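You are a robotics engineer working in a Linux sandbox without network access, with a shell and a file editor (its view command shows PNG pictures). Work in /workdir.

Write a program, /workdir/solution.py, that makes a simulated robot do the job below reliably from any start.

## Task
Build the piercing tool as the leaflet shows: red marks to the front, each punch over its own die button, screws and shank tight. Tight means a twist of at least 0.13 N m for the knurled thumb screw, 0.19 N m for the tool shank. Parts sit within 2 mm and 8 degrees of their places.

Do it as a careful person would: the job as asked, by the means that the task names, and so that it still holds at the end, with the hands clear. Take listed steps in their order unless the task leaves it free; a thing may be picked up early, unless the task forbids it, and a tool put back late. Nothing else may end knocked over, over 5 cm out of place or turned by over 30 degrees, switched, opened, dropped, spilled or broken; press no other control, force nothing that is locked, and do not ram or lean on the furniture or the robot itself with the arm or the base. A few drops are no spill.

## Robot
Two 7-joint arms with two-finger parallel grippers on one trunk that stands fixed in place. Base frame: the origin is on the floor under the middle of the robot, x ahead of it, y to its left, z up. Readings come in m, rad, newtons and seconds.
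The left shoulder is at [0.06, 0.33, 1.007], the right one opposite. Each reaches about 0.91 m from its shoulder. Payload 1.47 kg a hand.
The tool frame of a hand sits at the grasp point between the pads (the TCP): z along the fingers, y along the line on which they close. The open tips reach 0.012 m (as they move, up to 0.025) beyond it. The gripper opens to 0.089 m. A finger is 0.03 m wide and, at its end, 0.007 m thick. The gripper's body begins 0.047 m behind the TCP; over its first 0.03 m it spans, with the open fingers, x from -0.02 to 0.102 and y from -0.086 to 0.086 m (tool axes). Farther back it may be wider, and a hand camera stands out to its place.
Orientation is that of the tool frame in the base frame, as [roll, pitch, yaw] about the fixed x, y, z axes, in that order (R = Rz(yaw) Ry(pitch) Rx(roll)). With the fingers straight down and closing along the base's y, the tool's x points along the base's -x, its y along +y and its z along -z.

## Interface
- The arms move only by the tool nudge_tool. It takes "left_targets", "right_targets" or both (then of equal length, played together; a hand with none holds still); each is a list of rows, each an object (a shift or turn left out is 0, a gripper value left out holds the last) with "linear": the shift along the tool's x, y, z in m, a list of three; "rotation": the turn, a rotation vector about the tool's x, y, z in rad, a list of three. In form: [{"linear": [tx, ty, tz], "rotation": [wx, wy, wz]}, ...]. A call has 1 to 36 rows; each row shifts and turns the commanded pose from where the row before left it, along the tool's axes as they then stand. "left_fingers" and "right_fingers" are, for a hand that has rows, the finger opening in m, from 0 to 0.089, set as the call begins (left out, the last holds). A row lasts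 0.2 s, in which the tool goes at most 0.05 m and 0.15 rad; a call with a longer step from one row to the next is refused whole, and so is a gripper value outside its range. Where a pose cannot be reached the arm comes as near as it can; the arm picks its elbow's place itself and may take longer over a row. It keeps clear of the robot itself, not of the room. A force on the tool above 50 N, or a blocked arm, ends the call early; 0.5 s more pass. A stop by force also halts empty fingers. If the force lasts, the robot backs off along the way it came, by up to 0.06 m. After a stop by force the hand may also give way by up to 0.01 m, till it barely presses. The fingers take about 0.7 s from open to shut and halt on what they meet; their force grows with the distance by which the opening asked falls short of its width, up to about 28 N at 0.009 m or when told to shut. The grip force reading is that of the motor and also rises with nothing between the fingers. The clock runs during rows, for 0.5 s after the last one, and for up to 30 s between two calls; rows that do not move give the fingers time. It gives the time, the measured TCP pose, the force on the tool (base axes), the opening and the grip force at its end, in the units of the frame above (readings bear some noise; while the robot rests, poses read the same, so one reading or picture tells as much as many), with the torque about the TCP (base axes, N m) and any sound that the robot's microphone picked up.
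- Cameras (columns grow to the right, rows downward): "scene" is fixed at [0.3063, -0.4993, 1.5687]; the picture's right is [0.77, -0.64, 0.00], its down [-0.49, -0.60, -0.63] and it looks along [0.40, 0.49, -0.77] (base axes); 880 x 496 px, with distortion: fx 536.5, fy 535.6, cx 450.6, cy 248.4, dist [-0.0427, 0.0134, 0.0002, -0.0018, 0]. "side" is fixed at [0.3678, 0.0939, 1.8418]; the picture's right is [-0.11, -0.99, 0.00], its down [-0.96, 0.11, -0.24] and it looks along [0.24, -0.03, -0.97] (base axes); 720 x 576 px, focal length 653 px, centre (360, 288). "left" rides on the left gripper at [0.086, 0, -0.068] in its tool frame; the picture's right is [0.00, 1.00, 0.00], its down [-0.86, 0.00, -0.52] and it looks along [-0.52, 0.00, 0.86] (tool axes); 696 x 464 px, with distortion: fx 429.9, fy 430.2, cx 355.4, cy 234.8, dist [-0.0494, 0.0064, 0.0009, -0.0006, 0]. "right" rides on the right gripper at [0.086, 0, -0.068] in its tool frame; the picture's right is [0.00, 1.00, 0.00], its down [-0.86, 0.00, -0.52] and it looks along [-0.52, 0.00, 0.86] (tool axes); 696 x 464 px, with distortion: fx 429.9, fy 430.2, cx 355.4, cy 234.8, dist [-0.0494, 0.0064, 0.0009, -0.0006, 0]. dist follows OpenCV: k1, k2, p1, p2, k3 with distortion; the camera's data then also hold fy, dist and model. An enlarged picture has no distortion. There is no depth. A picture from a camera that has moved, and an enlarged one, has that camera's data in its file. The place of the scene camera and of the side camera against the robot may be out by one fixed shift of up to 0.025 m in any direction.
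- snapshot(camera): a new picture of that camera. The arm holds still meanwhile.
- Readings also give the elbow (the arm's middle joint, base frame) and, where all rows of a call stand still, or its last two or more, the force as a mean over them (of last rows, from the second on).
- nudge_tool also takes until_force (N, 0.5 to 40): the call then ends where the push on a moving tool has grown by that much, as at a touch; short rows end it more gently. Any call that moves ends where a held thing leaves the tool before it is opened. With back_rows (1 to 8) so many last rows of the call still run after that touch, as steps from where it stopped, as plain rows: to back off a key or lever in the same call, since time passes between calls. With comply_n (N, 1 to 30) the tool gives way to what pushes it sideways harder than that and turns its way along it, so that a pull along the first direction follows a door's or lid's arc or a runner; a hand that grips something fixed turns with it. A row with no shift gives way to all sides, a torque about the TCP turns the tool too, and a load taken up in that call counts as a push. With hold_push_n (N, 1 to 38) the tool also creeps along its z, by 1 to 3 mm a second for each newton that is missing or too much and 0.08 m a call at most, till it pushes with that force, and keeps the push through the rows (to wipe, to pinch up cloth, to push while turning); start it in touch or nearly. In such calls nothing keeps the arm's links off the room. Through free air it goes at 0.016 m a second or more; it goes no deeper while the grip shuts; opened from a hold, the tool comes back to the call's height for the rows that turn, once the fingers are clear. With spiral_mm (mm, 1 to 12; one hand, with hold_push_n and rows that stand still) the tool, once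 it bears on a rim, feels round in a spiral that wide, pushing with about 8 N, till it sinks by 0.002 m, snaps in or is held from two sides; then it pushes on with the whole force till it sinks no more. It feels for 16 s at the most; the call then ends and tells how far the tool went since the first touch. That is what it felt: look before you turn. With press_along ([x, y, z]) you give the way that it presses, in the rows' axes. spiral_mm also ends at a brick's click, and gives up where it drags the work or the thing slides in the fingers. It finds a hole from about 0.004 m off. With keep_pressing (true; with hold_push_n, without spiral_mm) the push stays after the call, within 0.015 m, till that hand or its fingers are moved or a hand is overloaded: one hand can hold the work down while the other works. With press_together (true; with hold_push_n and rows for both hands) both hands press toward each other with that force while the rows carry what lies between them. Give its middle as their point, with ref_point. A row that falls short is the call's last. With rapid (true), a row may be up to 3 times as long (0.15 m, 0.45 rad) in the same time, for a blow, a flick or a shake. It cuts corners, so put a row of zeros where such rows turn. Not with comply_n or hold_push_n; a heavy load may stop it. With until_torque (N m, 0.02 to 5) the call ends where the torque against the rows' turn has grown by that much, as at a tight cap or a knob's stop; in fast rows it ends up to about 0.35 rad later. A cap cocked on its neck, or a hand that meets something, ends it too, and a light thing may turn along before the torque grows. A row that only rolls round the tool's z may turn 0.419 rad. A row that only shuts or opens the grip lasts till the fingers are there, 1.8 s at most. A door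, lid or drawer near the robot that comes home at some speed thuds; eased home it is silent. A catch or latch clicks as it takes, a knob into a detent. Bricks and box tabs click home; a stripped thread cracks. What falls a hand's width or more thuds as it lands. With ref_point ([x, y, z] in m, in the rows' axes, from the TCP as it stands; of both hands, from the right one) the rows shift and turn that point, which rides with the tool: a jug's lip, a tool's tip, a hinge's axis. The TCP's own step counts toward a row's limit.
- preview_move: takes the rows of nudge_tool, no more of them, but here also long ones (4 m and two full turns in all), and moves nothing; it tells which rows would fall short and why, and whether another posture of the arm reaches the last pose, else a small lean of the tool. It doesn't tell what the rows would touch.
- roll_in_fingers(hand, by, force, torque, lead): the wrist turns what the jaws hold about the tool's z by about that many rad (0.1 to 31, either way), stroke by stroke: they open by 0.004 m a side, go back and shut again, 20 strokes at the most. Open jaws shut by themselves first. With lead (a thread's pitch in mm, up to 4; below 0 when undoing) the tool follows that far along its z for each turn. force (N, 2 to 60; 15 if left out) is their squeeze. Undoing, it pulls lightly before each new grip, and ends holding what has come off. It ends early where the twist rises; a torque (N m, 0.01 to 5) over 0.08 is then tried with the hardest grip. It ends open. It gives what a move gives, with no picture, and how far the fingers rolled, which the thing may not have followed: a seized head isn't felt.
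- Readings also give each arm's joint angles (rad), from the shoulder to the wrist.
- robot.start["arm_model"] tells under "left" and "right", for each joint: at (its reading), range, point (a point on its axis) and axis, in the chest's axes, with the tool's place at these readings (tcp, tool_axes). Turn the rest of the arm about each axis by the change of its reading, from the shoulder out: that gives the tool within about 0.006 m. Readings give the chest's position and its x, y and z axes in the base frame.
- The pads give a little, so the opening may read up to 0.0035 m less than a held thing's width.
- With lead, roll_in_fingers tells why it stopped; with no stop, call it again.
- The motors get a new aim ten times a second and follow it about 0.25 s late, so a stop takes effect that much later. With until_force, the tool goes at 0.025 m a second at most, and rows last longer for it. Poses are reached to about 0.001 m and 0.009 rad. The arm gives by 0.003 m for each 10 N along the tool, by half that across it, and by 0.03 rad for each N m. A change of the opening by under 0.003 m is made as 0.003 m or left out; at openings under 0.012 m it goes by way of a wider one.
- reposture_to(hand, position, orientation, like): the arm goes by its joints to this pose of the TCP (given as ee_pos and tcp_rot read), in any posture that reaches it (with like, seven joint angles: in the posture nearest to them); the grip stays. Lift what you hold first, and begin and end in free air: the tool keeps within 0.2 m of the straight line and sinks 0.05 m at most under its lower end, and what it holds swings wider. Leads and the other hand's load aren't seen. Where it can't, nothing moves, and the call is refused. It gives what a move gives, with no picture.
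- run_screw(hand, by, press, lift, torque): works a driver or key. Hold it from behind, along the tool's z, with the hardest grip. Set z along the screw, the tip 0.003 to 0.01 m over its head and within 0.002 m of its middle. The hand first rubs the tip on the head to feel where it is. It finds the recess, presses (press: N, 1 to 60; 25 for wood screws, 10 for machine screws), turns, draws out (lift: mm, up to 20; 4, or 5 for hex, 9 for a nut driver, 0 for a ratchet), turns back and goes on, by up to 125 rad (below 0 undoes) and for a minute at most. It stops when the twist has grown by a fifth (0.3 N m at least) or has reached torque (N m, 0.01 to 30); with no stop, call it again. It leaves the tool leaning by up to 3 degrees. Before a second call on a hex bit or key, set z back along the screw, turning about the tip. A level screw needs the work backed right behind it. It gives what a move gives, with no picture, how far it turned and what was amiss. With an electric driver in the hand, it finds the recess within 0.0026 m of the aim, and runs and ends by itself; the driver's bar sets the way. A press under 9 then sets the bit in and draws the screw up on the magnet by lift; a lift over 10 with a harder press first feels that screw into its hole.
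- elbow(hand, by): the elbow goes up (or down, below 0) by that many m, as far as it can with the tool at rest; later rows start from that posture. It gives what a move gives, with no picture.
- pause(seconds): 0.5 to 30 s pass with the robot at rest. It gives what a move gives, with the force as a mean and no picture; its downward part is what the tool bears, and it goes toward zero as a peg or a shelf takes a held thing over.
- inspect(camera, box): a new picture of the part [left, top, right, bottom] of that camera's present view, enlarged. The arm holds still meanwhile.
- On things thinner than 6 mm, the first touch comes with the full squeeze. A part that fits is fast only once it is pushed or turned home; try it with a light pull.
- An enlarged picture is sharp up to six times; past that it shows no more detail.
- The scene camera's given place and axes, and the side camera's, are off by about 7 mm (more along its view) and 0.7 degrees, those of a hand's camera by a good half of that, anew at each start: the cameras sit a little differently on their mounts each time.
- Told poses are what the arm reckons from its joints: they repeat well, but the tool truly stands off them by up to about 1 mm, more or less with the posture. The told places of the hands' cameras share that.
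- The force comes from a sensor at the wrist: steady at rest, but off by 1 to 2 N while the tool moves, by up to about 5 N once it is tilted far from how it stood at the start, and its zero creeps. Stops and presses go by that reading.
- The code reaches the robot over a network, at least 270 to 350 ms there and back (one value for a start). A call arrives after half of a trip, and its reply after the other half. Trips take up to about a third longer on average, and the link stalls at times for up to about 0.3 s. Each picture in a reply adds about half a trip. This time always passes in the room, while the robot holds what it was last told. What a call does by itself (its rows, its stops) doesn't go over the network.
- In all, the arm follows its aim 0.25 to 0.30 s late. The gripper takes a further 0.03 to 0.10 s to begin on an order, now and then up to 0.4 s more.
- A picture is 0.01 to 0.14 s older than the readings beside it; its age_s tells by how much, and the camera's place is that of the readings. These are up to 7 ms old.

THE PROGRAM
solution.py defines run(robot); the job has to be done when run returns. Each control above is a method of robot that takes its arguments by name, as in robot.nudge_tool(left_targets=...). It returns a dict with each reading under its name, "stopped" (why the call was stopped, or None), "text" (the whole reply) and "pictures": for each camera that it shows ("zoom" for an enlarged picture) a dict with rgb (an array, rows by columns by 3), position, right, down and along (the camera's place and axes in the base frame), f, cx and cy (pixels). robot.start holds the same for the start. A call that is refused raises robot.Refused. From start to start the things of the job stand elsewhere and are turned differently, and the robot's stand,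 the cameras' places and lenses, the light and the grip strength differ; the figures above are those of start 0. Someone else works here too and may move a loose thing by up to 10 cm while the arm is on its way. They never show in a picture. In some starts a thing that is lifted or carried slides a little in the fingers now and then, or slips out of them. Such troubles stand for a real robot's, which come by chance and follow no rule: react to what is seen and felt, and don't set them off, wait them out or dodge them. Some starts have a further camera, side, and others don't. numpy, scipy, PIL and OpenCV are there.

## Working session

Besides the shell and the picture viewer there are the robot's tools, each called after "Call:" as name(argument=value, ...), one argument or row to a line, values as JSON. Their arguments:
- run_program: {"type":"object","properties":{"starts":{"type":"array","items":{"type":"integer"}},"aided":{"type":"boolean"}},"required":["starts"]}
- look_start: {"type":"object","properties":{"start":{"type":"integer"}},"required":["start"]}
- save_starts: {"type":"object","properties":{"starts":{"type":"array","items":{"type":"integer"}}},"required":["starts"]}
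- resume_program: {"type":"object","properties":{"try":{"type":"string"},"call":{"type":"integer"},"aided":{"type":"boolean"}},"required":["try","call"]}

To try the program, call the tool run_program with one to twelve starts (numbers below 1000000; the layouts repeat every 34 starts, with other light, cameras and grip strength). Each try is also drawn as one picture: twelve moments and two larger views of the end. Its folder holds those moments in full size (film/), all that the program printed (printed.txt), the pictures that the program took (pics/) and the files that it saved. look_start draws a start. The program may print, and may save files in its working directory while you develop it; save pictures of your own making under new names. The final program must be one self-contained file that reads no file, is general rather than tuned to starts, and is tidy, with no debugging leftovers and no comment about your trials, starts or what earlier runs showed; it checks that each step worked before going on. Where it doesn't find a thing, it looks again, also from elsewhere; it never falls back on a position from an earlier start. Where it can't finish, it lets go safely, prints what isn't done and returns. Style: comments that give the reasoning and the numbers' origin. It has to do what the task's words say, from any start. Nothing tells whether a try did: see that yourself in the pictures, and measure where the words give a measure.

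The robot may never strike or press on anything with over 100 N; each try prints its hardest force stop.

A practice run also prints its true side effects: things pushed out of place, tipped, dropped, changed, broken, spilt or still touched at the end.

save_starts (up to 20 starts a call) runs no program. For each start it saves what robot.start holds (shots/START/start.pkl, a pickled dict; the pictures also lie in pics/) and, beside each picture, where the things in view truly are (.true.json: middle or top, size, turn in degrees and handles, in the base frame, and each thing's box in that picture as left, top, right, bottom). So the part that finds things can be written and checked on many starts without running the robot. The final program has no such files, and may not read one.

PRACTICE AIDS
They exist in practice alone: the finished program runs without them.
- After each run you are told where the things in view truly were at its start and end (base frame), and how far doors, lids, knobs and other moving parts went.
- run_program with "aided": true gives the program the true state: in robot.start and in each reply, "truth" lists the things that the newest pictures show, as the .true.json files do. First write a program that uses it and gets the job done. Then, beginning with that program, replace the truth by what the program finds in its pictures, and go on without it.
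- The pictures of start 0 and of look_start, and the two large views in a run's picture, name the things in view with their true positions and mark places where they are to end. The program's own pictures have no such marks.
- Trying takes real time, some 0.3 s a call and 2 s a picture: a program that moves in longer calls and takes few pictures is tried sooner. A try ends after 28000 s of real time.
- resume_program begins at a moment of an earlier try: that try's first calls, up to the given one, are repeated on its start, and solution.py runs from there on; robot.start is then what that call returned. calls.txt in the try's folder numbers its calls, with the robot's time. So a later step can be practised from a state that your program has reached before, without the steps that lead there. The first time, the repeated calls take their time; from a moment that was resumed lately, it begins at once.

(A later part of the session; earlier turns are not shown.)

```bash
cd /workdir && sed -n 1,340p src/h_job.py
```

```text
# ---------------------------------------------------------------- the job
# Spots on the table (m, ahead and left of the base) from whose pictures each arm maps its side.
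MAP_SPOTS = {'left': [(-0.07, 0.35), (0.11, 0.35), (0.13, 0.07), (-0.08, 0.07)],
             'right': [(-0.07, -0.27), (0.11, -0.23), (0, -0.05)]}


def centred(in_hand, shape):
    """A part's pose in the hand once the pads have closed: between them, and upright to their line."""
    up, middle = in_hand[:3, 2], carry(in_hand, shape.middle)
    in_hand = turned_about(in_hand, middle, np.cross(up, unit(up * [1, 0, 1])))
    return shifted(in_hand, -EY * in_hand[1, 3])


def swing(part, stroke, start, end, pace=1.0):
    """Tool poses about a part's axis between two angles, clockwise from the start of a stroke."""
    angles = start + (end - start) * np.r_[eased(abs(end - start) / 0.145 / pace), 1]
    return [part.frame @ at_mm(yaw=-angle) @ stroke.tool for angle in angles]


class Job:
    def __init__(self, robot):
        self.robot, self.scene = robot, Scene()
        self.arms = self.right, self.left = Arm(robot, 'right'), Arm(robot, 'left')
        # arm: the one at work. held: the part that it holds, and in_hand: that part's pose in its tool frame.
        self.arm, self.held, self.in_hand = self.right, None, None
        # How much has gone wrong with the present part.
        self.troubles = 0
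        # Whether any plate has had to be pushed.
        self.pushed = False

    # ---- getting about

    def other(self, arm):
        return self.right if arm is self.left else self.left

    def hand_and_load(self, *gaps, slide=0.0):
        points = [hand_points(*gaps)]
        if self.held:
            points += [carry(self.in_hand, self.held.shape.skin - EZ * share * slide) for share in (0, 1)]
        return np.vstack(points)

    def travel(self, arm, goal, fingers=None):
        """Take a hand, and what it holds, over everything to a safe height above goal."""
        other, parking = self.other(arm), goal is arm.park
        if not other.parked and not parking:
            self.travel(other, other.park)
        # There is room under a load for it to slide down in the fingers.
        points = self.hand_and_load(arm.gap, fingers or arm.gap, slide=SLIDE)
        skyline, self.arm = self.scene.skyline(self.held), arm
        rise = max(0, skyline.rise(goal, points, 12) + 12 * MM)
        goal = shifted(goal, EZ * rise)
        arm.tidy()
        path = arm.route(goal, skyline, points, rise)
        if path is None:
            # Sort the arm's posture out where there is room to swing, and set out from there.
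            note('no route', arm.joints, fs(goal))
            roomy = pose([0.55, 0.22 * arm.side, 1.02], arm.aim[:3, :3])
            if not arm.parked:
                arm.follow(arm.route(roomy, skyline, points) or arm.path_over(roomy, skyline, points))
            with suppress(self.robot.Refused):
                arm.straighten()
            path = arm.route(goal, skyline, points, rise)
            if path is None:
                raise Trouble(f'the {arm.name} hand has no way to get there')
        arm.parked = False
        # A small error in the aim's turn grows with the way, so a second move may be needed.
        if not arm.follow(path, fingers=fingers) and apart(arm.tool, goal)[0] > (20 if parking else 2) * MM:
            arm.move(goal)
        if arm.stopped or apart(arm.tool, goal)[0] > (20 if parking else 4) * MM:
            raise Trouble(f'the {arm.name} hand did not get where it should ({arm.stopped})')
        arm.parked = parking

    def withdraw(self, arm, clear_of):
        """Draw an empty hand up along its pads, that far, and on till it is above everything."""
        clear = shifted(arm.aim, rising(arm.tool) * clear_of)
        high = shifted(clear, EZ * max(0, self.scene.skyline().rise(clear, hand_points(OPEN), 12) + 5 * MM))
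        arm.follow(arm.path(arm.aim, clear, 0.5) + arm.path(clear, high) + [high])

    def view_from(self, arm, target, distance, swing=0, lean=31):
        """Point an empty hand's camera at target, or as near to it as the fence and the reach allow."""
        target = np.minimum(target, [np.inf, arm.fence - BULGE - 5 * MM, np.inf])
        for lean in range(lean, 80, 3):
            goal = arm.viewpoint(target, distance, swing * DEG, lean * DEG)
            if arm.spare_reach(goal) > 20 * MM:
                break
        self.travel(arm, goal, OPEN)

    # ---- taking stock

    def overlook(self, arm, spot):
        target = np.r_[spot, self.scene.table]
        self.view_from(arm, target, 0.38, -arm.bearing(target) / DEG, 38 if spot[0] > 0.75 else 31)
        return arm.look()

    def survey(self):
        """Map the table with both hand cameras, and find out on the way just how these are mounted."""
        scene, maps, bases = self.scene, [], []
        for arm in self.arms:
            arm.straighten()
        # The base comes first, for it tells where the table lies.
        if not any(scene.find_base([shift_to_pads(self.overlook(self.right, (0.7, y)))])
                   for y in (0.03, 0.17, -0.11, 0.1, -0.25)):
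            raise Trouble('the base was not found')
        for arm in self.arms:
            arm.fence = scene.base.frame[1, 3] + FENCE
            wide = [shift_to_pads(self.overlook(arm, scene.base.frame[:2, 3] + spot)) for spot in MAP_SPOTS[arm.name]]
            close = []
            for x, y, swing, lean in ((60, 0, 35, 31), (0, 25, 0, 55), (-60, 0, -30, 31), (0, -35, 0, 12)):
                target = carry(scene.base.frame, np.array([x * arm.side, y, 0]) * MM)
                self.view_from(arm, target, 0.27, swing * arm.side, lean)
                close.append(arm.look())
            arm.trim(wide + close)
            scene.base.frame = calibrate(close + wide[-1:], scene.base.frame)
            maps.append(wide)
            bases.append(scene.base.frame)
        # Stretched out, the arms disagree about places by some mm; both are made to go by the mean.
        scene.base.frame = changed(bases[0], difference(*bases) / 2)
        for arm, base, wide in zip(self.arms, bases, maps):
            arm.align((scene.base.frame - base)[:3, 3], wide)
        scene.table, views = scene.base.frame[2, 3] - BASE_HEIGHT * MM, maps[0] + maps[1]
        scene.find_plates(views)
        scene.find_rack(views)
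        scene.rack.seat = scene.rack.frame
        scene.find_tray(views)
        scene.find_fixtures(views)

    def map_plates(self):
        """Map the left side anew: a pushed plate may have dragged the rack along, and that other plates."""
        views = [self.overlook(self.left, self.scene.base.frame[:2, 3] + spot) for spot in MAP_SPOTS['left']]
        self.scene.find_plates(views)
        self.scene.find_rack(views)
        note('mapped', ds(self.scene.rack.seat, self.scene.rack.frame), *[fs(part.frame) for part in self.scene.parts if part.is_plate and not part.seated], view=views[1], shape=RACK, frame=self.scene.rack.frame)

    def nearer_arm(self, spot):
        return min(self.arms, key=lambda arm: np.linalg.norm(spot[:2] - arm.shoulder[:2]) - 0.04 * (arm is self.arm))

    def find(self, part):
        """Look for a part: first where it was last known to be, then farther and farther from there."""
        scene, best = self.scene, Match(0.4, None)
        last = (scene.base if part.frame is None else part).middle[:2]
        spots = scene.base.frame[:2, 3] + (MAP_SPOTS['left'] + MAP_SPOTS['right'] + [(-0.12, 0.42), (-0.12, -0.42)])
        for count, spot in enumerate([last] + sorted(spots, key=lambda spot: np.linalg.norm(spot - last))):
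            for suspect in self.scan(part, spot):
                with suppress(Trouble):
                    best = max(best, self.make_sure(part, suspect), key=lambda match: match.score)
                if best.score > 0.65:
                    break
            # The longer the search, the less is asked of a find.
            if best.frame is not None and best.score > 0.55 - 0.02 * count:
                break
        if best.frame is None:
            part.frame = None
            raise Trouble('it was not found')
        frame = best.frame if part.is_plate else scene.settled(part, best.frame)
        if part.is_plate and part.turns == 2 and part.frame is not None and apart(frame, part.frame)[1] > 90 * DEG:
            # It looks the same both ways round, and has more likely turned by the lesser angle.
            frame = frame @ at_mm(yaw=np.pi)
        note('found', round(best.score, 2), fs(frame))
        part.on_tray = part.on_tray and part.frame is not None and apart(frame, part.frame)[0] < 4 * MM
        part.fallen |= tilt_of(frame) > 30 * DEG
        part.frame = frame

    def scan(self, part, spot):
        """Look down on a spot, and enlarge what may be the part. Returns the two likeliest poses at the most."""
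        scene, arm, closer = self.scene, self.nearer_arm(spot), []
        self.view_from(arm, np.r_[spot, scene.table], 0.33)
        view = arm.look()
        note('wide', spot, view=view)
        if part.on_tray:
            scene.find_tray([view])
        for suspect in islice(scene.suspects(view, part), 6):
            zoom = arm.look(carry(suspect, part.shape.hull), 25 * MM)
            closer.append(scene.identify([zoom], part, suspect))
            note('suspect', round(closer[-1][0], 2), fs(closer[-1][1]), view=zoom, shape=part.shape, frame=closer[-1][1], hidden=scene.screens(part))
            if closer[-1].score > 0.78:
                break
        return [frame for score, frame in sorted(closer, key=lambda match: -match.score)[:2] if score > 0.42]

    def make_sure(self, part, suspect):
        """Look at a suspect closely from three places, to tell which way up and round it lies."""
        middle, views = carry(suspect, part.shape.middle), []
        arm = self.nearer_arm(middle)
        for aside, lean in ((-0.06, 31), (0.06, 31), (0, 55)):
            self.view_from(arm, middle + aside * EY, 0.25 if part.is_plate else 0.2, 0, lean)
            views.append(arm.look(carry(suspect, part.shape.hull), 18 * MM))
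        match = self.scene.identify(views, part, suspect)
        if 0.2 < match.score < 0.72 and not part.is_plate:
            match = max(match, self.scene.identify_leaning(views, part, match.frame), key=lambda found: found.score)
        for view in views: note('sure', round(match.score, 2), fs(match.frame), view=view, shape=part.shape, frame=match.frame, hidden=self.scene.screens(part))
        # A button scores about 0.1 more than the shiny pins, and so do the empty seats that look like it.
        return match._replace(score=match.score - 0.12 * bool(part.shape.lines))

    # ---- taking a part

    def rise_over(self, part, tool, gap):
        """How far a hand must rise from that pose to be well clear of the part."""
        top = carry(part.frame, part.shape.hull)[:, 2].max()
        return max(top - carry(tool, hand_points(gap))[:, 2].min(), 0) + 12 * MM

    def sight(self, part, arm, slack):
        """Measure a part that should be where it was last seen, to within slack."""
        hidden = self.scene.screens(part)
        view = arm.look(carry(part.frame, part.shape.hull), 12 * MM)
        doubt = (3 * MM,) * 3 + (2 * DEG,) * 3 if part.is_plate else (
            3 * MM, 3 * MM, 0.7 * MM, 0.3 * DEG, 0.3 * DEG, 2 * DEG)
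        doubt = spread_about(part.frame, part.shape.middle, doubt)
        frame = fit([view], part.shape, part.frame, SEARCH[2:] + (0.2,), doubt, hidden).frame
        score = likeness([view], part.shape, frame, hidden, 0.1)
        note('seen', ds(part.frame, frame), round(score, 2), view=view, shape=part.shape, frame=frame, hidden=hidden)
        # A part in plain view scores 0.7 to 0.9. After a search it is known to be there, however it is lit.
        if score < (0.25 if self.troubles else 0.45) or apart(part.frame, frame)[0] > slack:
            raise Trouble('it is not where it was')
        part.frame = frame

    def reach_for(self, part, arm, tool, gap):
        """Bring the open hand to that pose in the part's frame, with two looks on the way down."""
        self.travel(arm, part.frame @ tool, OPEN)
        self.sight(part, arm, 8 * MM)
        goal = part.frame @ tool
        rise = rising(goal) * self.rise_over(part, goal, gap)
        arm.set_fingers(gap)
        arm.move(shifted(goal, rise), 0.6)
        self.sight(part, arm, 5 * MM)
        goal = part.frame @ tool
        near = shifted(goal, 0.8 * rise)
        if arm.follow([near] + arm.path(near, goal) + [goal], until_force=8) and apart(arm.tool, goal)[0] > 3 * MM:
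            raise Trouble('something is in the way of the fingers')
        note('down', ds(goal, arm.tool), arm.force, arm.stopped and arm.stopped[:20])

    def grasp(self, part, plan):
        """Close the fingers on a part. Returns its pose in the tool's frame."""
        arm, askew = plan.arm, isinstance(plan, Fetch)
        # What lies is taken with the tips right down on the ground, which the plan clears by about 1 mm.
        sink = part.frame[2, :3] * 1.2 * MM * (tilt_of(part.frame) > 30 * DEG)
        arm.tried.append(part.frame @ plan.tool)
        self.reach_for(part, arm, shifted(plan.tool, -sink), plan.width + 2 * ROOM)
        in_hand = inverse(arm.tool) @ part.frame
        arm.set_fingers(0)
        note('shut', arm.force, arm.gap)
        if not (3 * MM < arm.gap < plan.width + 6 * MM if askew else abs(arm.gap - plan.width) < 2.5 * MM):
            part.ghosts += [part.middle] * (arm.gap < 3 * MM)
            raise Trouble('the fingers did not close on it as they should')
        return in_hand if askew else centred(in_hand, part.shape)

    def take(self, part, plan):
        self.in_hand = self.grasp(part, plan)
        plan.arm.load, self.held, part.on_tray = plan.arm.gap, part, False
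        if plan.arm.lift(25 * MM, until_force=25):
            raise Trouble('it is caught on something')

    def let_go(self, arm, frame, gap):
        """Open the fingers to that gap, leaving the part at frame, and draw the hand up."""
        part = self.held
        arm.load, self.held, part.frame = None, None, frame
        # Openings under 12 mm would go by way of a wider one.
        arm.set_fingers(max(gap, 13 * MM))
        self.withdraw(arm, self.rise_over(part, arm.tool, gap))

    def measure_held(self, arm, view):
        """Find the held part in a picture. It may have slid down between the pads, or swung about them."""
        part, hidden = self.held, self.scene.screens(self.held)
        was = view.tool @ self.in_hand
        pinch = carry(view.tool, EZ * (tip_reach(arm.gap) - 4 * MM))
        doubt = spread_in(self.in_hand, (1 * MM, 0.5 * MM, 1 * MM, 0.3 * DEG, 2 * DEG, 0.5 * DEG))

        def merit(found):
            """A change has to show plainly, all the more if it is not straight down."""
            shift = carry(found.frame, part.shape.middle) - carry(was, part.shape.middle)
            has_moved = np.linalg.norm(shift) > 1.7 * MM or apart(was, found.frame)[1] > 3 * DEG
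            return found.support - 0.07 * has_moved - min(40 * np.hypot(*shift[:2]), 0.1)
        starts = [(slide, 0, SEARCH[4:]) for slide in np.arange(0, SLIDE + 3 * MM, 3 * MM)]
        starts += product((0, 6 * MM, 12 * MM), np.array([0, -7, 7, -15, 15]) * DEG, [SEARCH[1:]])
        starts = [(shifted(turned_about(was, pinch, swing * view.tool[:3, 1]), -EZ * slide), blurs)
                  for slide, swing, blurs in starts]
        if part.is_plate and arm.gap < 15 * MM:
            # Held by its stud, the punch holder may also roll between the pads.
            doubt[5, 5] += (2 * DEG) ** 2
            starts += [(was @ at_mm(yaw=yaw * DEG), SEARCH[1:]) for yaw in (-4, 4, -8, 8, -13, 13)]
        fits = [fit([view], part.shape, start, blurs + (0.2,), doubt, hidden) for start, blurs in starts]
        found = max(fits, key=merit)
        note('held', ds(was, found.frame), round(found.support, 2), view=view, shape=part.shape, frame=found.frame, hidden=hidden)
        if found.support < 0.3:
            raise Trouble('it cannot be made out between the fingers')
        part.frame, self.in_hand = found.frame, inverse(view.tool) @ found.frame

    # ---- moving it to a better place

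    def set_down(self, part, plan):
        arm, place = plan.arm, plan.place.frame
        self.travel(arm, place @ inverse(self.in_hand))
        if not isinstance(plan, Fetch):
            with suppress(Trouble):
                self.measure_held(arm, arm.look(carry(arm.tool @ self.in_hand, part.shape.hull), 25 * MM))
        goal = place @ inverse(self.in_hand)
        arm.move(shifted(goal, EZ * 30 * MM), 0.6)
        end = plan.drop if plan.drop > 0.5 * MM else -5 * MM
        heights = [*np.arange(26 * MM, max(end, 8 * MM), -4 * MM), *np.arange(8 * MM, end, -MM), end, end]
        arm.follow([shifted(goal, EZ * height) for height in heights], until_force=10)
        rest = arm.tool @ self.in_hand
        note('set down', ds(place, rest), arm.force, arm.stopped and arm.stopped[:20])
        self.let_go(arm, shifted(rest, EZ * (place[2, 3] - rest[2, 3])), plan.width + 2 * ROOM)
        if rest[2, 3] > place[2, 3] + plan.drop + 4 * MM:
            raise Trouble('it came to rest on something')
        if part.fallen:
            self.find(part)

    def push(self, part, plan):
        arm = plan.arm
        self.reach_for(part, arm, plan.tool, 0)
        path = [shifted(arm.aim, shift) for shift in plan.way[1:]]
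        arm.follow(path + path[-1:], until_force=25)
        note('pushed', arm.force, arm.stopped)
        part.frame, self.pushed = plan.end, True
        # Back off before rising, so that the tips do not lift its edge.
        arm.move(shifted(arm.aim, 3 * MM * unit(plan.way[-2] - plan.way[-1])), until_force=10)
        self.withdraw(arm, 30 * MM)
        self.map_plates()
        self.find(part)

    def put_rack_back(self):
        """Slide the empty rack back by one of its rails, if it is more than halfway to being out of place."""
        rack = self.scene.rack
        for self.troubles in range(1, 5):
            self.map_plates()
            if np.all(apart(rack.frame, rack.seat) < (25 * MM, 15 * DEG)):
                return
            with suppress(Trouble, self.robot.Refused):
                planner = Planner(self.arms, self.scene, rack)
                plan = planner.carry(planner.holding(rack.frame)[0], Place(rack.seat, None, 0, 0),
                                     *planner.holding(rack.seat))
                note('rack', desc(plan, rack))
                if np.isfinite(plan.cost):
                    self.slide(rack, plan)
        raise Trouble('the rack is not back in its place')

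    def slide(self, part, plan):
        arm, gap = plan.arm, plan.width + 2 * ROOM
        try:
```

```bash
cd /workdir && sed -n 341,666p src/h_job.py
```

```text
            self.grasp(part, plan)
            way = plan.place.frame @ inverse(on_floor(part.frame, plan.place.frame[2, 3]))
            arm.move(way @ arm.aim, 0.3, until_force=15)
            note('slid', arm.force, arm.stopped)
        finally:
            arm.set_fingers(gap)
            self.withdraw(arm, 30 * MM)

    # ---- putting it in

    def look_across(self, arm):
        """Measure a long part's swing with the other hand's camera, as the hand that holds it sees it end on."""
        part, other = self.held, self.other(arm)
        hidden = self.scene.screens(part) + [solid.moved(arm.tool) for solid in finger_solids(arm.gap) + HAND_BODY]
        points, goals = carry(part.frame, part.shape.skin), []
        # Of two places, the one is taken from which the pillars and the fingers hide less of it.
        for bearing in np.array([120, 145]) * DEG * other.side:
            spot = np.minimum(part.middle + 0.38 * turn(bearing * EZ)[:, 0], [np.inf, other.fence - 0.27, np.inf])
            way = part.middle - spot
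            goal = pose([*spot[:2], 1.0], leaning(0.7 * np.arctan2(way[1], way[0]), 70 * DEG))
            if other.rehearse(other.path(other.aim, goal) + [goal] + other.path(goal, other.park)):
                eye = (goal @ other.mount)[:3, 3]
                goals.append((np.any([solid.hides(eye, points, 2 * MM) for solid in hidden], 0).sum(), goal))
        if not goals:
            return
        other.move(min(goals, key=lambda pair: pair[0])[1])
        view = other.look(carry(part.frame, part.shape.hull), 15 * MM)
        other.move(other.park)
        top = carry(part.frame, 2 * part.shape.middle)
        doubt = spread_about(self.in_hand, 2 * part.shape.middle, (2 * MM,) * 3 + (0.2 * DEG, 4 * DEG, 0.2 * DEG))
        fits = [fit([view], part.shape, turned_about(part.frame, top, swing * DEG * arm.tool[:3, 1]),
                    SEARCH[2:] + (0.2,), doubt, hidden) for swing in range(-15, 16, 3)]
        found = max(fits, key=lambda found: found.support)
        note('across', ds(part.frame, found.frame), round(found.support, 2), round(found.surplus), view=view, shape=part.shape, frame=found.frame, hidden=hidden)
        if found.surplus > 12:
            # The arms disagree about places, so only the swing is taken over.
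            swing = turn_vector(found.frame[:3, :3] @ part.frame[:3, :3].T) @ arm.tool[:3, 1]
            part.frame = turned_about(part.frame, top, swing * arm.tool[:3, 1])
            self.in_hand = inverse(arm.tool) @ part.frame

    def line_up(self, part, plan, doubtful=False):
        """Measure the held part and its guide in one picture; returns where its place then is."""
        arm, (goal, guide, entry, _) = plan.arm, plan.place
        mouth = carry(shifted(goal, EZ * entry), part.shape.hull * [1, 1, 0])
        view = arm.look(np.vstack([carry(arm.tool @ self.in_hand, part.shape.hull), mouth]),
                        (50 if part.is_plate else 22) * MM)
        self.measure_held(arm, view)
        if doubtful and not (part.is_plate or part.shape.lines):
            self.look_across(arm)
        if np.any(apart(self.in_hand, inverse(plan.tool)) > (4 * MM, 5 * DEG)):
            raise Trouble('it has moved in the fingers')
        # What this picture does not tell is left as the arm has seen it before.
        doubt = (1 * MM, 1 * MM, 0.5 * MM, 1e-4, 1e-4, 0.3 * DEG)
        found = fit_around(view, guide.shape, guide.frame @ arm.offsets.setdefault(guide.name, pose()),
                           doubt, self.scene.solids(guide))
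        if found.support > 0.4:
            arm.offsets[guide.name] = inverse(guide.frame) @ found.frame
        note('guide', ds(guide.frame, found.frame), round(found.support, 2), view=view, shape=guide.shape, frame=found.frame, hidden=self.scene.solids(guide))
        return guide.frame @ arm.offsets[guide.name] @ inverse(guide.frame) @ goal

    def insert(self, part, plan):
        arm, entry, relief = plan.arm, plan.place.entry, self.scene.relief(part)

        def height():
            return (arm.tool @ self.in_hand)[2, 3] - goal[2, 3]

        def miss():
            return np.hypot(*(carry(arm.tool @ self.in_hand, part.leading) - carry(goal, part.leading))[:, :2].T).max()

        def hover():
            arm.settle(shifted(goal, EZ * (entry + 3 * MM)) @ inverse(self.in_hand), carry(self.in_hand, part.leading),
                       0.3 * MM, lambda aside: relief.rise(aside, self.hand_and_load(arm.gap), 2) < 0)

        def lower():
            """Slowly where it may meet something: at the mouth and at the bottom. Returns how far it swerved."""
            end, heights, above = plan.drop if plan.drop > 0.5 * MM else -2 * MM, [height()], arm.tool
            while heights[-1] > end:
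                slow = heights[-1] > entry - 3 * MM or heights[-1] < end + 6 * MM
                heights.append(max(end, heights[-1] - (1.3 if slow else 4) * MM))
            arm.follow([shifted(arm.aim, EZ * (h - heights[0])) for h in heights[1:] + [end]], until_force=12)
            note('went to', ds(goal, arm.tool @ self.in_hand), arm.force, arm.stopped and arm.stopped[:20])
            return np.hypot(*(arm.tool - above)[:2, 3])
        self.travel(arm, shifted(plan.place.frame, EZ * entry) @ inverse(self.in_hand))
        goal = self.line_up(part, plan)
        arm.move(shifted(goal, EZ * (entry + 10 * MM)) @ inverse(self.in_hand), 0.6)
        hover()
        # The chamfers catch within about 1 mm. If two tries fail, try in a ring round the spot,
        # every other time in a wider one. A profile whose turn is not well known is tried turned, too.
        offsets = [at_mm(yaw=yaw * DEG) for yaw in (8, -8) if (part.fallen or part.is_punch) and part.turns < ROUND]
        radius, step = (2.5, 30) if self.troubles % 2 else (1.3, 60)
        offsets += [at_mm(yaw=yaw * DEG) @ at_mm(side * radius, yaw=-yaw * DEG)
                    for yaw in range(0, 180, step) for side in (1, -1)]
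        for attempt, offset in enumerate([pose(), pose()] + offsets):
            # Each miss may have shifted it in the fingers, so each try is measured anew.
            goal = self.line_up(part, plan, attempt > 0 or self.troubles > 0) @ offset
            note('miss', ds(goal, arm.tool @ self.in_hand))
            if miss() > 0.45 * MM or not entry + MM < height() < entry + 6 * MM:
                hover()
            if miss() > 1.2 * MM:
                continue
            # A chamfer that has caught pushes the hand toward the hole, so it goes on from where that stops it.
            for _ in range(3):
                if lower() < 0.7 * MM or not arm.stopped or height() < plan.drop + 2 * MM:
                    break
            if height() < max(plan.drop + 2 * MM, entry - 8 * MM):
                break
            arm.lift(entry + 4 * MM - height())
        else:
            raise Trouble('it does not go in')
        stuck = height() > plan.drop + 2.5 * MM
        self.let_go(arm, goal @ inverse(offset), arm.load + 2 * RELEASE)
        if stuck:
            raise Trouble('it has not gone right down')

    def locate(self, part, arm, heights=(0,)):
        """Where a picture shows a part that should be at its frame, or at one of these heights above it."""
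        hidden = self.scene.screens(part)
        view = arm.look(carry(part.frame, part.shape.hull), 15 * MM + max(heights) / 3)
        doubt = (0.7 * MM, 0.7 * MM, 2 * MM, 0.3 * DEG, 0.3 * DEG, DEG)
        fits = [fit([view], part.shape, shifted(part.frame, EZ * height), SEARCH[3:] + (0.2,), doubt, hidden)
                for height in heights]
        if fits[0].support < 0.55:
            fits[0] = fit_around(view, part.shape, part.frame, doubt, hidden)
        # A picture from above tells heights poorly, so another than the expected one has to show plainly.
        best = max(fits, key=lambda found: found.support + 0.1 * (found is fits[0]))
        frame = turned_to_lines(view, part.shape, best.frame)
        score = likeness([view], part.shape, frame, hidden, 0.1)
        note('placed', ds(part.frame, frame), round(score, 2), [round(f.support, 2) for f in fits[:5]], view=view, shape=part.shape, frame=frame, hidden=hidden)
        if score < 0.4 or np.hypot(*(frame - part.frame)[:2, 3]) > 3 * MM:
            raise Trouble('it is not seen in its seat')
        return frame

    def check_seated(self, part, arm):
        if self.locate(part, arm, np.arange(0, part.entry, 4 * MM))[2, 3] > part.frame[2, 3] + 2.5 * MM:
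            raise Trouble('it has not gone right down')

    def square_up(self, part):
        """Feel that a button is right down, and turn it back under the fingertips if it spun as it dropped.

        Its flat leaves it about 10 degrees of play each way, which is more than the job allows.
        """
        arm, tool = Planner(self.arms, self.scene, part).touch()
        down = False
        for attempt in range(7):
            self.travel(arm, part.frame @ tool, 25 * MM)
            seen = self.locate(part, arm)
            error = wrap(yaw_of(seen) - yaw_of(part.frame))
            if down and abs(error) < (2.2 + attempt / 3) * DEG:
                return
            middle = pose([*seen[:2, 3], part.frame[2, 3]], part.frame[:3, :3])
            arm.move(middle @ at_mm(z=14) @ tool, fingers=0)
            # The last 4 mm press with about 4 N. The button follows two thirds of the turn.
            arm.follow([middle @ at_mm(z=z) @ tool for z in (10, 6, 3, 0, -2, -4, -4)]
                       + [middle @ at_mm(z=-4, yaw=-share * error) @ tool for share in (0.4, 0.8, 1.2, 1.5, 1.5)])
            # A button that stands proud stops the tips higher, and an empty seat not at all.
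            down = -2.7 * MM < (arm.tool @ inverse(tool) - middle)[2, 3] < 2 * MM
            note('pressed', error / DEG, ds(middle, arm.tool @ inverse(tool)), arm.force)
            arm.lift(20 * MM)
        raise Trouble('it does not sit square in its seat')

    def reach_to_turn(self, part, stroke, seat):
        """Bring the open hand round a part that stands in or over its seat. Returns the fingers' gap."""
        part.frame, gap = pose(part.frame[:3, 3], seat[:3, :3]), stroke.width + 2 * ROOM
        note('strokes', stroke.cost, stroke.arm.name, stroke.angle / DEG, np.arcsin(stroke.tool[2, 0]) / DEG, stroke.tool[:3, 3] * 1e3)
        self.reach_for(part, stroke.arm, stroke.tool, gap)
        part.frame = pose(part.frame[:3, 3], seat[:3, :3])
        return gap

    @staticmethod
    def close_to_turn(stroke):
        stroke.arm.set_fingers(0)
        if abs(stroke.arm.gap - stroke.width) > 2.5 * MM:
            raise Trouble('the fingers did not close on it as they should')

    def centre(self, part):
        """Turn a punch against its stop, where the pads slip on, and back to the middle of its play.

        Its round head hides how it has turned in the fingers and as it dropped. The oblong
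        one has 10 degrees of play each way, which is more than the job allows.
        """
        seat, far = part.frame, 3 * part.play
        stroke = Planner(self.arms, self.scene, part, choice=HEAD_GRIPS).stroke(seat, far, far)
        if np.isinf(stroke.cost):
            return print(f'{part.name}: no hand has room to centre it, so it stays as it was put in')
        arm, gap = stroke.arm, self.reach_to_turn(part, stroke, seat)
        self.close_to_turn(stroke)
        arm.follow(swing(part, stroke, 0, far, 0.6))
        note('at the stop', arm.force, arm.torque, arm.gap)
        arm.follow(swing(part, stroke, far, far - part.play, 0.3))
        arm.set_fingers(gap)
        part.frame = seat
        self.withdraw(arm, self.rise_over(part, arm.tool, gap))
        self.check_seated(part, arm)

    def tighten(self, part):
        """Run a threaded part down in strokes, till the wrist feels more than the twist asked for."""
        seat = shifted(self.scene.seat_of(part).frame, -EZ * part.thread)
        stroke = Planner(self.arms, self.scene, part).stroke(seat, LAST_STROKE)
        if np.isinf(stroke.cost):
            raise Trouble('no hand has room to turn it')
        arm, gap, turned, firm = stroke.arm, self.reach_to_turn(part, stroke, seat), 0, 0
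        # The threads are four to five turns long.
        for count in range(int(9 * 2 * np.pi / stroke.angle)):
            self.close_to_turn(stroke)
            if firm == 3:
                # A stop by torque swings the hand back, so the last stroke has none, and lets go while it turns.
                arm.follow(swing(part, stroke, 0, 0.85 * LAST_STROKE, 0.6))
                note('last stroke', arm.force, arm.torque)
                arm.follow(swing(part, stroke, 0.85 * LAST_STROKE, LAST_STROKE, 0.3), fingers=gap)
                return self.withdraw(arm, self.rise_over(part, arm.tool, gap))
            stop = arm.follow(swing(part, stroke, 0, stroke.angle), until_torque=1.08 * part.twist)
            angle = np.pi / 2 - wrap(yaw_of(arm.tool @ inverse(seat @ stroke.tool)) + np.pi / 2)
            # The pull that ends on letting go shows where the axis truly is: the arm gives 0.15 mm for each newton.
            pull = arm.force
            arm.set_fingers(gap)
            note('stroke %d turned %.0f' % (count, angle / DEG), pull - arm.force, part.frame[:3, 3] * 1e3, stop and stop[:50])
            part.frame = shifted(part.frame, (pull - arm.force) * [0.07 * MM, 0.07 * MM, 0])
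            arm.follow(swing(part, stroke, angle, 0))
            if stop or count % 3 == 2:
                with suppress(Trouble):
                    part.frame[2, 3] = max(self.locate(part, arm)[2, 3], seat[2, 3])
                arm.follow(swing(part, stroke, 0, 0))
            # A black head shows its height poorly, so having run most of the thread also tells that it is down.
            turned += angle
            down = part.frame[2, 3] < seat[2, 3] + 2.5 * MM or turned > 3.7 * 2 * np.pi
            # It is tight once three strokes have met the twist there. Not every stroke
            # does, for the pads slip over the knurl at little more than that.
            firm += down and 'torque' in (stop or '')
        raise Trouble('it does not get tight')

    # ---- the whole

    def plan(self, part, regrip=False):
        held = self.held and Grip(inverse(self.in_hand), self.arm.load, np.zeros(ROUND))
        return Planner(self.arms, self.scene, part, held).next_move(regrip)

    def advance(self, part):
        """Make the next move with a part."""
        if not part.seated:
            # A grip that has failed twice is changed.
            plan = self.plan(part, regrip=self.troubles % 3 == 2)
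            note(part.name, desc(plan, part))
            if isinstance(plan, Push):
                return self.push(part, plan)
            if not self.held:
                self.take(part, plan)
            if plan.place.guide is None:
                return self.set_down(part, plan)
            self.insert(part, plan)
            if plan.place.guide.name != part.guide:
                return
            if not part.shape.lines:
                self.check_seated(part, plan.arm)
            # Each arm has its own small error, so the place that both go by is the one by design.
            part.frame, part.seated = plan.place.frame, True
        if part.shape.lines:
            self.square_up(part)
        if part.play:
            self.centre(part)
        if part.twist:
            self.tighten(part)
        part.done = True

    def take_stock(self, part):
        """After trouble: see whether the part is still in the hand, and else where it is."""
        arm = self.arm
        if self.held:
            part.frame, arm.load = arm.tool @ self.in_hand, None
            arm.set_fingers(0)
            if arm.gap > 5 * MM:
                arm.load = arm.gap
                return
            self.held = None
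            if self.troubles == 1:
                # One slip says nothing against a grip.
                arm.tried.clear()
        if not arm.parked:
            arm.set_fingers(max(arm.gap + 2 * RELEASE, 13 * MM))
            self.withdraw(arm, 30 * MM)
        self.find(part)
        part.seated = self.scene.is_seated(part)
        if part.seated:
            seat = self.scene.seat_of(part).frame
            part.frame = shifted(seat, EZ * np.clip(part.frame[2, 3] - seat[2, 3], -part.thread, 0))

    def fit_part(self, part):
        self.troubles, unsure = 0, part.frame is None
        for arm in self.arms:
            arm.tried = []
        for _ in range(16):
            try:
                if unsure:
                    self.take_stock(part)
                unsure = False
                self.advance(part)
            except (Trouble, self.robot.Refused) as trouble:
                print(f'{part.name}: {trouble}')
                note('TROUBLE', part.name, trouble)
                self.troubles, unsure = self.troubles + 1, True
            if part.done or self.troubles > 7:
                break
        return part.done

    def stand_clear(self):
        """Put down what is still held and take the hands away."""
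        if self.held:
            with suppress(Trouble, self.robot.Refused):
                plan = self.plan(self.held, regrip=True)
                (self.insert if plan.place.guide else self.set_down)(self.held, plan)
        with suppress(Trouble, self.robot.Refused):
            self.travel(self.arm, self.arm.park)


def run(robot):
    job = Job(robot)
    try:
        job.survey()
        # Each step rests on those before it, so the first that fails ends the work.
        if all(job.fit_part(part) for part in job.scene.parts) and job.pushed:
            job.put_rack_back()
    except Exception as trouble:
        # Whatever the cause, nothing is to stay in the hands.
        print(f'Stopped: {trouble}')
    job.stand_clear()
    undone = [part.name for part in job.scene.parts if not part.done]
    print('Not done: ' + ', '.join(undone) if undone else 'The piercing tool is built.')
```

```bash
cd /workdir && cat dev/dry.py; cat src/e_grips.py
```

```text
"""Kinematic dry run of the whole job on the true layouts: no vision, arm by least joint motion."""
exec(open('/workdir/dev/common.py').read())
def truth(s):
    T={}
    for f in glob.glob(f'/workdir/shots/{s}/pics/*.true.json'):
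        for t in json.load(open(f))['things']: T.setdefault(t['name'],t)
    return T
def true_scene(sc,s):
    T=truth(s); b=T['round die button']; L=pickle.load(open('/workdir/dev/layouts.pkl','rb'))[s]
    sc.table=0.7392; sc.base.frame=pose([0.7107,np.round((L['base'][1,3]-0.03)*20)/20+0.03,0.7612],turn(-EZ*np.pi/2)); sc.things['leaflet'].frame=L['leaflet']
    tray=pose(b['centre'],turn(EZ*b['yaw']*DEG))@at_mm(75,109,0); tray[2,3]=0.7632; sc.things['tray'].frame=tray
    for p in sc.parts:
        if not p.is_plate: p.frame=sc.tray_place(p).frame
    lev=lambda t,z: pose([*t['centre'][:2],z],turn(EZ*t['yaw']*DEG))
    sc.things['rack'].frame=lev(T['packing plate'],sc.table)@at_mm(y=128); sc.things['stand'].frame=lev(T['backing plate'],sc.table)
    for p in sc.parts:
        if p.is_plate:
            t=T[p.name]; rel=sc.relief(); best=None
            for a in range(0,360,5):
                f=pose(np.array(t['centre'])-EZ*0.0008,turn(t['tilt']*DEG*turn(a*DEG*EZ)@EX)@turn(EZ*t['yaw']*DEG))@pose(-p.shape.middle)
                r=rel.rise(f,p.shape.skin,0)
                if best is None or r<best[0]: best=r,f
            p.frame=best[1]
class Fake:
    Refused=KeyError
    def __init__(s,start): s.start=start; s.q={}; s.cmd={}; s.gap={'left':OPEN,'right':OPEN}; s.n=0; s.t=0; s.ymax=np.zeros(2); s.calls={}; s.bad=[]; s.width=0
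    def bind(s,job):
        s.job=job; s.arm={a.name:a for a in job.arms}
        for a in job.arms: s.q[a.name]=a.joints; s.cmd[a.name]=a.kinematics(a.joints)[0]
    def reply(s,k,dt):
        s.n+=1; s.t+=dt+0.9; s.calls[k]=s.calls.get(k,0)+1; r={'stopped':None}
        for h,a in s.arm.items():
            t=a.kinematics(s.q[h])[0]
            r.update({h+'_ee_pos':t[:3,3],h+'_tcp_rot':Rotation.from_matrix(t[:3,:3]).as_euler('xyz'),h+'_wrist_force':np.zeros(3),h+'_ft_torque':np.zeros(3),h+'_finger_gap':s.gap[h],h+'_joint angles':s.q[h]})
        return r
    def ik(s,h,goal,shares,q=None,damp=1e-3):
        a=s.arm[h]; q=s.q[h] if q is None else q
        for share in shares:
            t,J,p=a.kinematics(q); m=np.r_[goal[:3,3]-t[:3,3],turn_vector(goal[:3,:3]@t[:3,:3].T)]
            q=np.clip(q+share*J.T@np.linalg.solve(J@J.T+damp*np.eye(6),m),*a.ranges)
        s.q[h]=q
        if p[3:5,1].max()>max(s.ymax.max()+0.002,a.fence-0.10) and s.n>4: s.bad.append((s.n,'y',sys._getframe(1).f_code.co_name,[f.name for f in traceback.extract_stack()[-6:-3]]))
        s.ymax=np.maximum(s.ymax,p[3:5,1]); return np.abs(m).max()
    def nudge_tool(s,**k):
        h='left' if 'left_targets' in k else 'right'; rows=k[h+'_targets']
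        if h+'_fingers' in k: s.gap[h]=k[h+'_fingers'] or s.width*(s.gap[h]<0.08)
        for r in rows:
            assert np.linalg.norm(r['linear'])<=0.05 and np.linalg.norm(r['rotation'])<=0.15,r
            s.cmd[h]=s.cmd[h]@pose(r['linear'],turn(r['rotation'])); m=s.ik(h,s.cmd[h],(0.2,0.4,0.7,1,1,1),damp=5e-4)
        m=s.ik(h,s.cmd[h],(1,)*8)
        if m>1e-3: s.bad.append((s.n,h,round(m,4)))
        return s.reply('nudge',0.2*len(rows))
    def elbow(s,hand,by):
        a=s.arm[hand]; z=lambda q:a.kinematics(q)[2][3,2]
        for _ in range(200):
            q=s.q[hand]; n=np.linalg.svd(a.kinematics(q)[1])[2][-1]*0.03; best=max((q+n,q-n),key=z)
            if z(best)<z(q)+1e-4: break
            s.ik(hand,s.cmd[hand],(1,1),best)
        return s.reply('elbow',0.5)
    def reposture_to(s,hand,position,orientation,like):
        s.cmd[hand]=pose(position,Rotation.from_euler('xyz',orientation).as_matrix()); s.ik(hand,s.cmd[hand],(0.3,)*6+(1,)*6,np.array(like,float))
        return s.reply('reposture',4)
def dry(s,verbose=False,seed=0):
    t0=time.time()
    ref=load_job('runs/028_start1',33)
    r=Fake(pickle.load(open(f'/workdir/shots/{s}/start.pkl','rb'))); job=Job(r); r.bind(job); sc=job.scene; true_scene(sc,s)
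    for a in job.arms: a.read(r.reply('x',0)); a.aim=a.tool; a.straighten(); a.fence=sc.base.frame[1,3]+FENCE
    out=[]
    def note(*a,**k):
        if SLIDES:
            if a[0]=='TROUBLE' and str(a[2])!='moved': out.append('%s %s %s'%(a[1],a[2],getattr(job,'last','')))
        elif a[0] in('no route','TROUBLE') or verbose and a[0] in sc.things or a[0] in sc.things and (float(a[1].split()[1 if 'PUSH' in a[1] or 'FETCH' in a[1] else 0])>6): out.append(' '.join(map(str,a))[:150])
    globals()['note']=note
    job.sight=lambda *a:None; job.line_up=lambda part,plan,*a:plan.place.frame; job.measure_held=lambda *a:None; job.locate=lambda part,*a:part.frame
    Arm.look=lambda *a,**k:None
    if SLIDES:
        rng=np.random.default_rng(100*SLIDES+s); left={}
        def line_up(part,plan,*a):
            if left.setdefault(part.name,int(rng.integers(1,3)))>0 and rng.random()<0.7:
                left[part.name]-=1; arm=plan.arm; was=arm.tool@job.in_hand; pinch=carry(arm.tool,EZ*(tip_reach(arm.gap)-4*MM))
                sw=rng.choice([0,1,1])*rng.uniform(-16,16); sl=rng.choice([0,1,1])*rng.uniform(0,9)
                now=shifted(turned_about(was,pinch,sw*DEG*arm.tool[:3,1]),-EZ*sl*MM); part.frame,job.in_hand=now,inverse(arm.tool)@now; job.last=(part.name,round(sw),round(sl))
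            if np.any(apart(job.in_hand,inverse(plan.tool))>(4*MM,5*DEG)): raise Trouble('moved')
            return plan.place.frame
        job.line_up=line_up
    take=job.take
    def take2(part,plan): r.width=plan.width; take(part,plan)
    job.take=take2
    def find(part):
        arm=min(job.arms,key=lambda arm:np.linalg.norm(part.middle-arm.shoulder)-0.04*(arm is job.arm))
        job.view_from(arm,np.r_[part.middle[:2],sc.table],0.33)
        for aside,lean in ((-0.07,31),(0.07,31),(0,55)): job.view_from(arm,part.middle+aside*EY,0.25 if part.is_plate else 0.2,0,lean)
    job.find=find
    job.map_plates=lambda:[job.view_from(job.left,np.r_[t,sc.table],0.38,-job.left.bearing(np.r_[t,0])/DEG,38 if t[0]>0.75 else 31) for t in sc.base.frame[:2,3]+MAP_SPOTS['left']]
    def tighten(part):
        seat=shifted(sc.seat_of(part).frame,-EZ*part.thread); st=Planner(job.arms,sc,part).stroke(seat,LAST_STROKE); arm=st.arm; part.frame=seat
        job.reach_for(part,arm,st.tool,st.width+2*ROOM); q0=arm.joints
        for k in range(12):
            for a,b in ((0,st.angle),(st.angle,0)): arm.follow([pose(seat[:3,3],turn(-x*EZ)@seat[:3,:3])@st.tool for x in a+(b-a)*eased(st.angle/0.145)])
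        if verbose: out.append('stroke %s %.0f %s %s'%(arm.name,st.angle/DEG,q0,arm.joints))
        job.withdraw(arm,0.03)
    job.tighten=tighten
    centre=job.centre
    def centre2(part):
        st=Planner(job.arms,sc,part,choice=HEAD_GRIPS).stroke(part.frame,3*part.play,3*part.play); g=st.tool
        SLIDES or out.append('centre %.1f %s az%.0f l%.0f'%(st.cost-12/st.angle,st.arm.name,np.arctan2(g[0,1],-g[1,1])/DEG,np.arcsin(g[2,0])/DEG)); r.width=st.width; centre(part)
    job.centre=centre2
    def square_up(part):
        arm,tool=Planner(job.arms,sc,part).touch(); was=job.arm.aim; job.travel(arm,part.frame@tool,0.025); arm.move(part.frame@tool); arm.lift(0.02)
        if verbose: out.append('touch %s %s'%(arm.name,np.round(apart(was,arm.aim)[1]/DEG)))
    job.square_up=square_up
    for part in sc.parts:
        if FIND: find(part)
        if not job.fit_part(part): break
        if FIND: find(part)
    job.stand_clear()
    print(s,'done' if all(p.done for p in sc.parts) else 'FAILED','t %.0f'%r.t,r.calls,'ymax',r.ymax-job.left.fence,r.bad[-2:],'cpu %.0f'%(time.time()-t0)); print(*['    '+o for o in out[:60 if verbose else 12]],sep='\n',flush=True)
FIND='find' in sys.argv
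SLIDES=max([int(a[5:]) for a in sys.argv if a.startswith('slide')]+[0])
if __name__=='__main__':
    for s in sys.argv[1:]:
        if s.isdigit(): dry(int(s),'v' in sys.argv)


# ---------------------------------------------------------------- grips
AZIMUTHS = np.arange(0, 360, 10) * DEG
ROUND = len(AZIMUTHS)
# tool: the hand's pose in the part's frame. costs: for that pose turned about the part's z to each azimuth.
Grip = namedtuple('Grip', 'tool width costs')
ANY_WAY = np.ones(ROUND, bool)
# With the pads on a plate's long sides; on a button's round side, or one of them flat on its flat.
ACROSS = np.abs(wrap(AZIMUTHS, np.pi)) < DEG
OFF_THE_FLAT = ACROSS | (np.abs(wrap(AZIMUTHS, np.pi)) > 45 * DEG)


def grips(width, top, depths, suits=ANY_WAY, leans=range(0, 55, 5), offsets=(0,), frame=pose(), most=15):
    """Ways to hold a part, with measures in mm and degrees.

    The base stands at the very end of an upright hand's reach, so the hand leans about
    the line on which the fingers close; a corner of the pads is then their lowest point.
    depths: of that corner below the top. suits: the azimuths that do. offsets: along x.
    most: how far in from that corner the part may be held.
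    """
    result = []
    for lean, depth, offset in product(np.multiply(leans, DEG), depths, offsets):
        # The place on the pad's tip edge that has the middle of the contact over it.
        inward = min(max(depth / (3 * abs(np.sin(lean)) + 1e-6), 4), most)
        edge = np.array([np.copysign(15 - inward, -lean) * MM, 0, tip_reach(width * MM)])
        place, axes = np.array([offset, 0, top - depth + inward * abs(np.sin(lean))]) * MM, leaning(0., lean)
        # Deep, upright grips near the middle hold best; leaning back, the camera sees little of the place.
        cost = (0.4 * (lean / (30 * DEG)) ** 2 + 3 * (1 - depth / max(depths)) + ((offset - offsets[0]) / 15) ** 2
                + 1.0 * (lean < 0))
        result.append(Grip(frame @ pose(place - axes @ edge, axes), width * MM, np.where(suits, cost, np.inf)))
    return result


def plate_grips(width, height, depths):
    return grips(width, height, depths, ACROSS, range(-20, 50, 5), sorted(range(-24, 25, 6), key=abs))


def rail_grips():
    """Ways to hold the rack by one of its rails, with the fingertips clear of its board."""
    return [grip for yaw in (90, -90) for grip in grips(8, 18, [8], ACROSS, range(0, 45, 10), (0, -35, 35, -70, 70),
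                                                        at_mm(39, yaw=yaw * DEG))]


def side_grips(shape, width, heights, depths):
    """Ways to hold a round part that lies on its side: at these heights along it, that far past its axis.

    To stand it up the hand turns by 90 degrees, from as far back as its camera allows
    to as far forward as its wrist does, or the other way.
    """
    body, result = shape.solids[0], []
    axis = carry(body.frame, np.outer(np.arange(-body.half[2], body.half[2], MM / 2), EZ))
    for way in (-1, 1):
        for grip in grips(width, 0, depths, ANY_WAY, (-40, -35, -30, 0, 25, 50, 55, 60), np.multiply(heights, way),
                          pose(axes=turn(-way * 90 * DEG * EY))):
            # The pads touch it along a line, which has to be long enough to keep it from swinging.
            x, _, z = carry(inverse(grip.tool), axis).T
            contact = np.sum((np.abs(x) < 15 * MM) & (z < tip_reach(grip.width))) / 2
            if contact > 3:
                result.append(grip._replace(costs=np.full(ROUND, 20 / contact)))
    return result


def end_grips(width):
    """Ways to hold a part that stands on its head, from which the hand can turn far enough to lay it down."""
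    return grips(width, 0, [24], ANY_WAY, (-40, -35, -30, 50, 55, 60), (0, -5, 5), pose(axes=turn(np.pi * EX)))


# A punch in its seat is held by one or the other corner of the pads, to keep clear of the holder's stud.
HEAD_GRIPS = (grips(16, 52, (6, 5.3), leans=range(5, 25, 5), most=2)
              + grips(16, 52, [6], leans=(0, 5), offsets=[-26], most=2))


# ---------------------------------------------------------------- the job's parts

class Thing:
    """Something on the table; frame is None till it has been found."""

    def __init__(self, name, shape):
        self.name, self.shape, self.frame = name, shape, None

    @property
    def solids(self):
        return [] if self.frame is None else [solid.moved(self.frame) for solid in self.shape.solids]

    @property
    def middle(self):
        return carry(self.frame, self.shape.middle)


class Part(Thing):
    """A part of the tool, with measures in mm.

    seat: where on the base it is put. guide: the name of the thing that it is lined up
    with. entry: how far above the seat it first meets something. drop: how far above the
    seat it may be let go, to slide home. turns: in how many ways round it fits.
    thread: how far it is then screwed down, and twist: how tightly (N m).
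    play: how far it can turn each way in its seat (rad), if it has to be centred there.
    """

    def __init__(self, name, shape, grips, seat, guide, entry, drop, turns=1, side_grips=(),
                 thread=0, twist=0, play=0):
        super().__init__(name, shape)
        self.grips, self.side_grips, self.turns = grips, list(side_grips), turns
        self.seat, self.guide, self.twist, self.play = at_mm(*seat), guide, twist, play
        self.entry, self.drop, self.thread = entry * MM, drop * MM, thread * MM
        self.is_plate, self.is_punch = name not in TRAY_PLACES, shape in PUNCHES.values()
        # A pin needs its hole in the tray to stand.
        self.stands = self.is_plate or TRAY_PLACES[name][2] == 0
        self.on_tray, self.fallen, self.seated, self.done = not self.is_plate, False, False, False
        # The tilt at which it lies when fallen: a punch rests on its head's rim and its tip.
        self.lies = 85 if self.is_punch else 90
        # The tilts and rolls that it may come to rest at: on either end, unless these are alike, or
        # on its side. A button may lie any way round; a punch lies on a flat.
        rolls = range(0, 360, 30) if shape.lines else (90, 210, 330) if turns == 1 else [0]
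        self.reversible = shape in (DOWEL, SPRING)
        self.rests = [(0, 0)] + [(180, 0)] * (not self.reversible) + [(self.lies, roll) for roll in rolls]
        # Spots where it seemed to be, but the fingers met nothing.
        self.ghosts = []
        # The points that must be over their places when it goes in: its axis, or a plate's ends.
        self.leading = np.outer([-0.4, 0.4], EX) * np.ptp(shape.hull[:, 0]) * self.is_plate

    def grounded(self, axes):
        """Its pose on level ground with these axes."""
        middle, skin = axes @ self.shape.middle, self.shape.skin @ axes.T
        return pose(-np.r_[middle[:2], skin[:, 2].min()], axes)

    def posture(self, tilt=0, roll=0):
        """The same when it is rolled about its axis and tipped over, in degrees."""
        return self.grounded(turn(tilt * DEG * EY) @ turn(roll * DEG * EZ))


def leaflet_steps():
    """The parts in the order of the leaflet's steps 2 to 12."""
    sides = ('left', 'right')
    return [
        *[Part(f'{side} dowel pin', DOWEL, grips(8, 47, (22, 16)), (*at, -12), 'base', 12, 2, ROUND,
               side_grips(DOWEL, 8, (26, 32, 38), [2.3])) for side, at in zip(sides, DOWEL_HOLES)],
        Part('packing plate', PACKING, plate_grips(56, 6, (10, 7.5, 4.5)), (0, 0, 0), 'base', 35, 6),
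        Part('die plate', DIE, plate_grips(56, 13, (14, 11.5, 9)), (0, 0, 6), 'base', 29, 3),
        *[Part(f'{kind} die button', BUTTONS[kind], grips(17, 13, (7, 5.5), OFF_THE_FLAT), (x, 0, 6), 'die plate',
               13, 9, 1, side_grips(BUTTONS[kind], 17, range(-5, 17, 3), (17, 12, 7, 5)))
          for kind, x in STATIONS.items()],
        Part('stripper plate', STRIPPER, plate_grips(56, 12, (11, 8.5)), (0, 0, 19), 'base', 16, 2),
        *[Part(f'{side} thumb screw', SCREW, grips(20, 52, (15, 12, 9)), (*at, 0), 'stripper plate', 31, 10, ROUND,
               side_grips(SCREW, 20, (42, 46, 50), (8, 5)) + end_grips(6), thread=5, twist=0.13)
          for side, at in zip(sides, SCREW_HOLES)],
        *[Part(f'{side} die spring', SPRING, grips(26, 56, (32, 24)), (x, 0, 0), 'base', PILLAR_HEIGHT, 45, ROUND,
               side_grips(SPRING, 26, (34, 44), (11, 7))) for side, x in zip(sides, PILLARS)],
        Part('punch holder', HOLDER, plate_grips(46, 12, (13, 10)) + grips(10, 34, (20, 16)),
             (0, 0, 56), 'base', 44, 3),
        *[Part(f'{kind} punch', PUNCHES[kind], grips(16, 52, (12, 9, 6.5)), (x, 0, 24), 'punch holder', 44, 20, turns,
               side_grips(PUNCHES[kind], 16, (46, 49, 52), (6, 4.5)) + end_grips(stem), play=play * DEG)
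          for (kind, x), turns, stem, play in zip(STATIONS.items(), (ROUND, 4, 2, 1), (10, 9, 6, 9), (0, 0, 10, 0))],
        Part('backing plate', BACKING, plate_grips(36, 8, (12, 9, 6.5)), (0, 0, 76), 'base', 24, 2, 2),
        Part('tool shank', SHANK, grips(25, 42, (30, 22)), (0, 0, 90), 'base', 5, 0, ROUND,
             side_grips(SHANK, 25, (24, 32), (11, 7)) + end_grips(25), thread=6, twist=0.19)]
```

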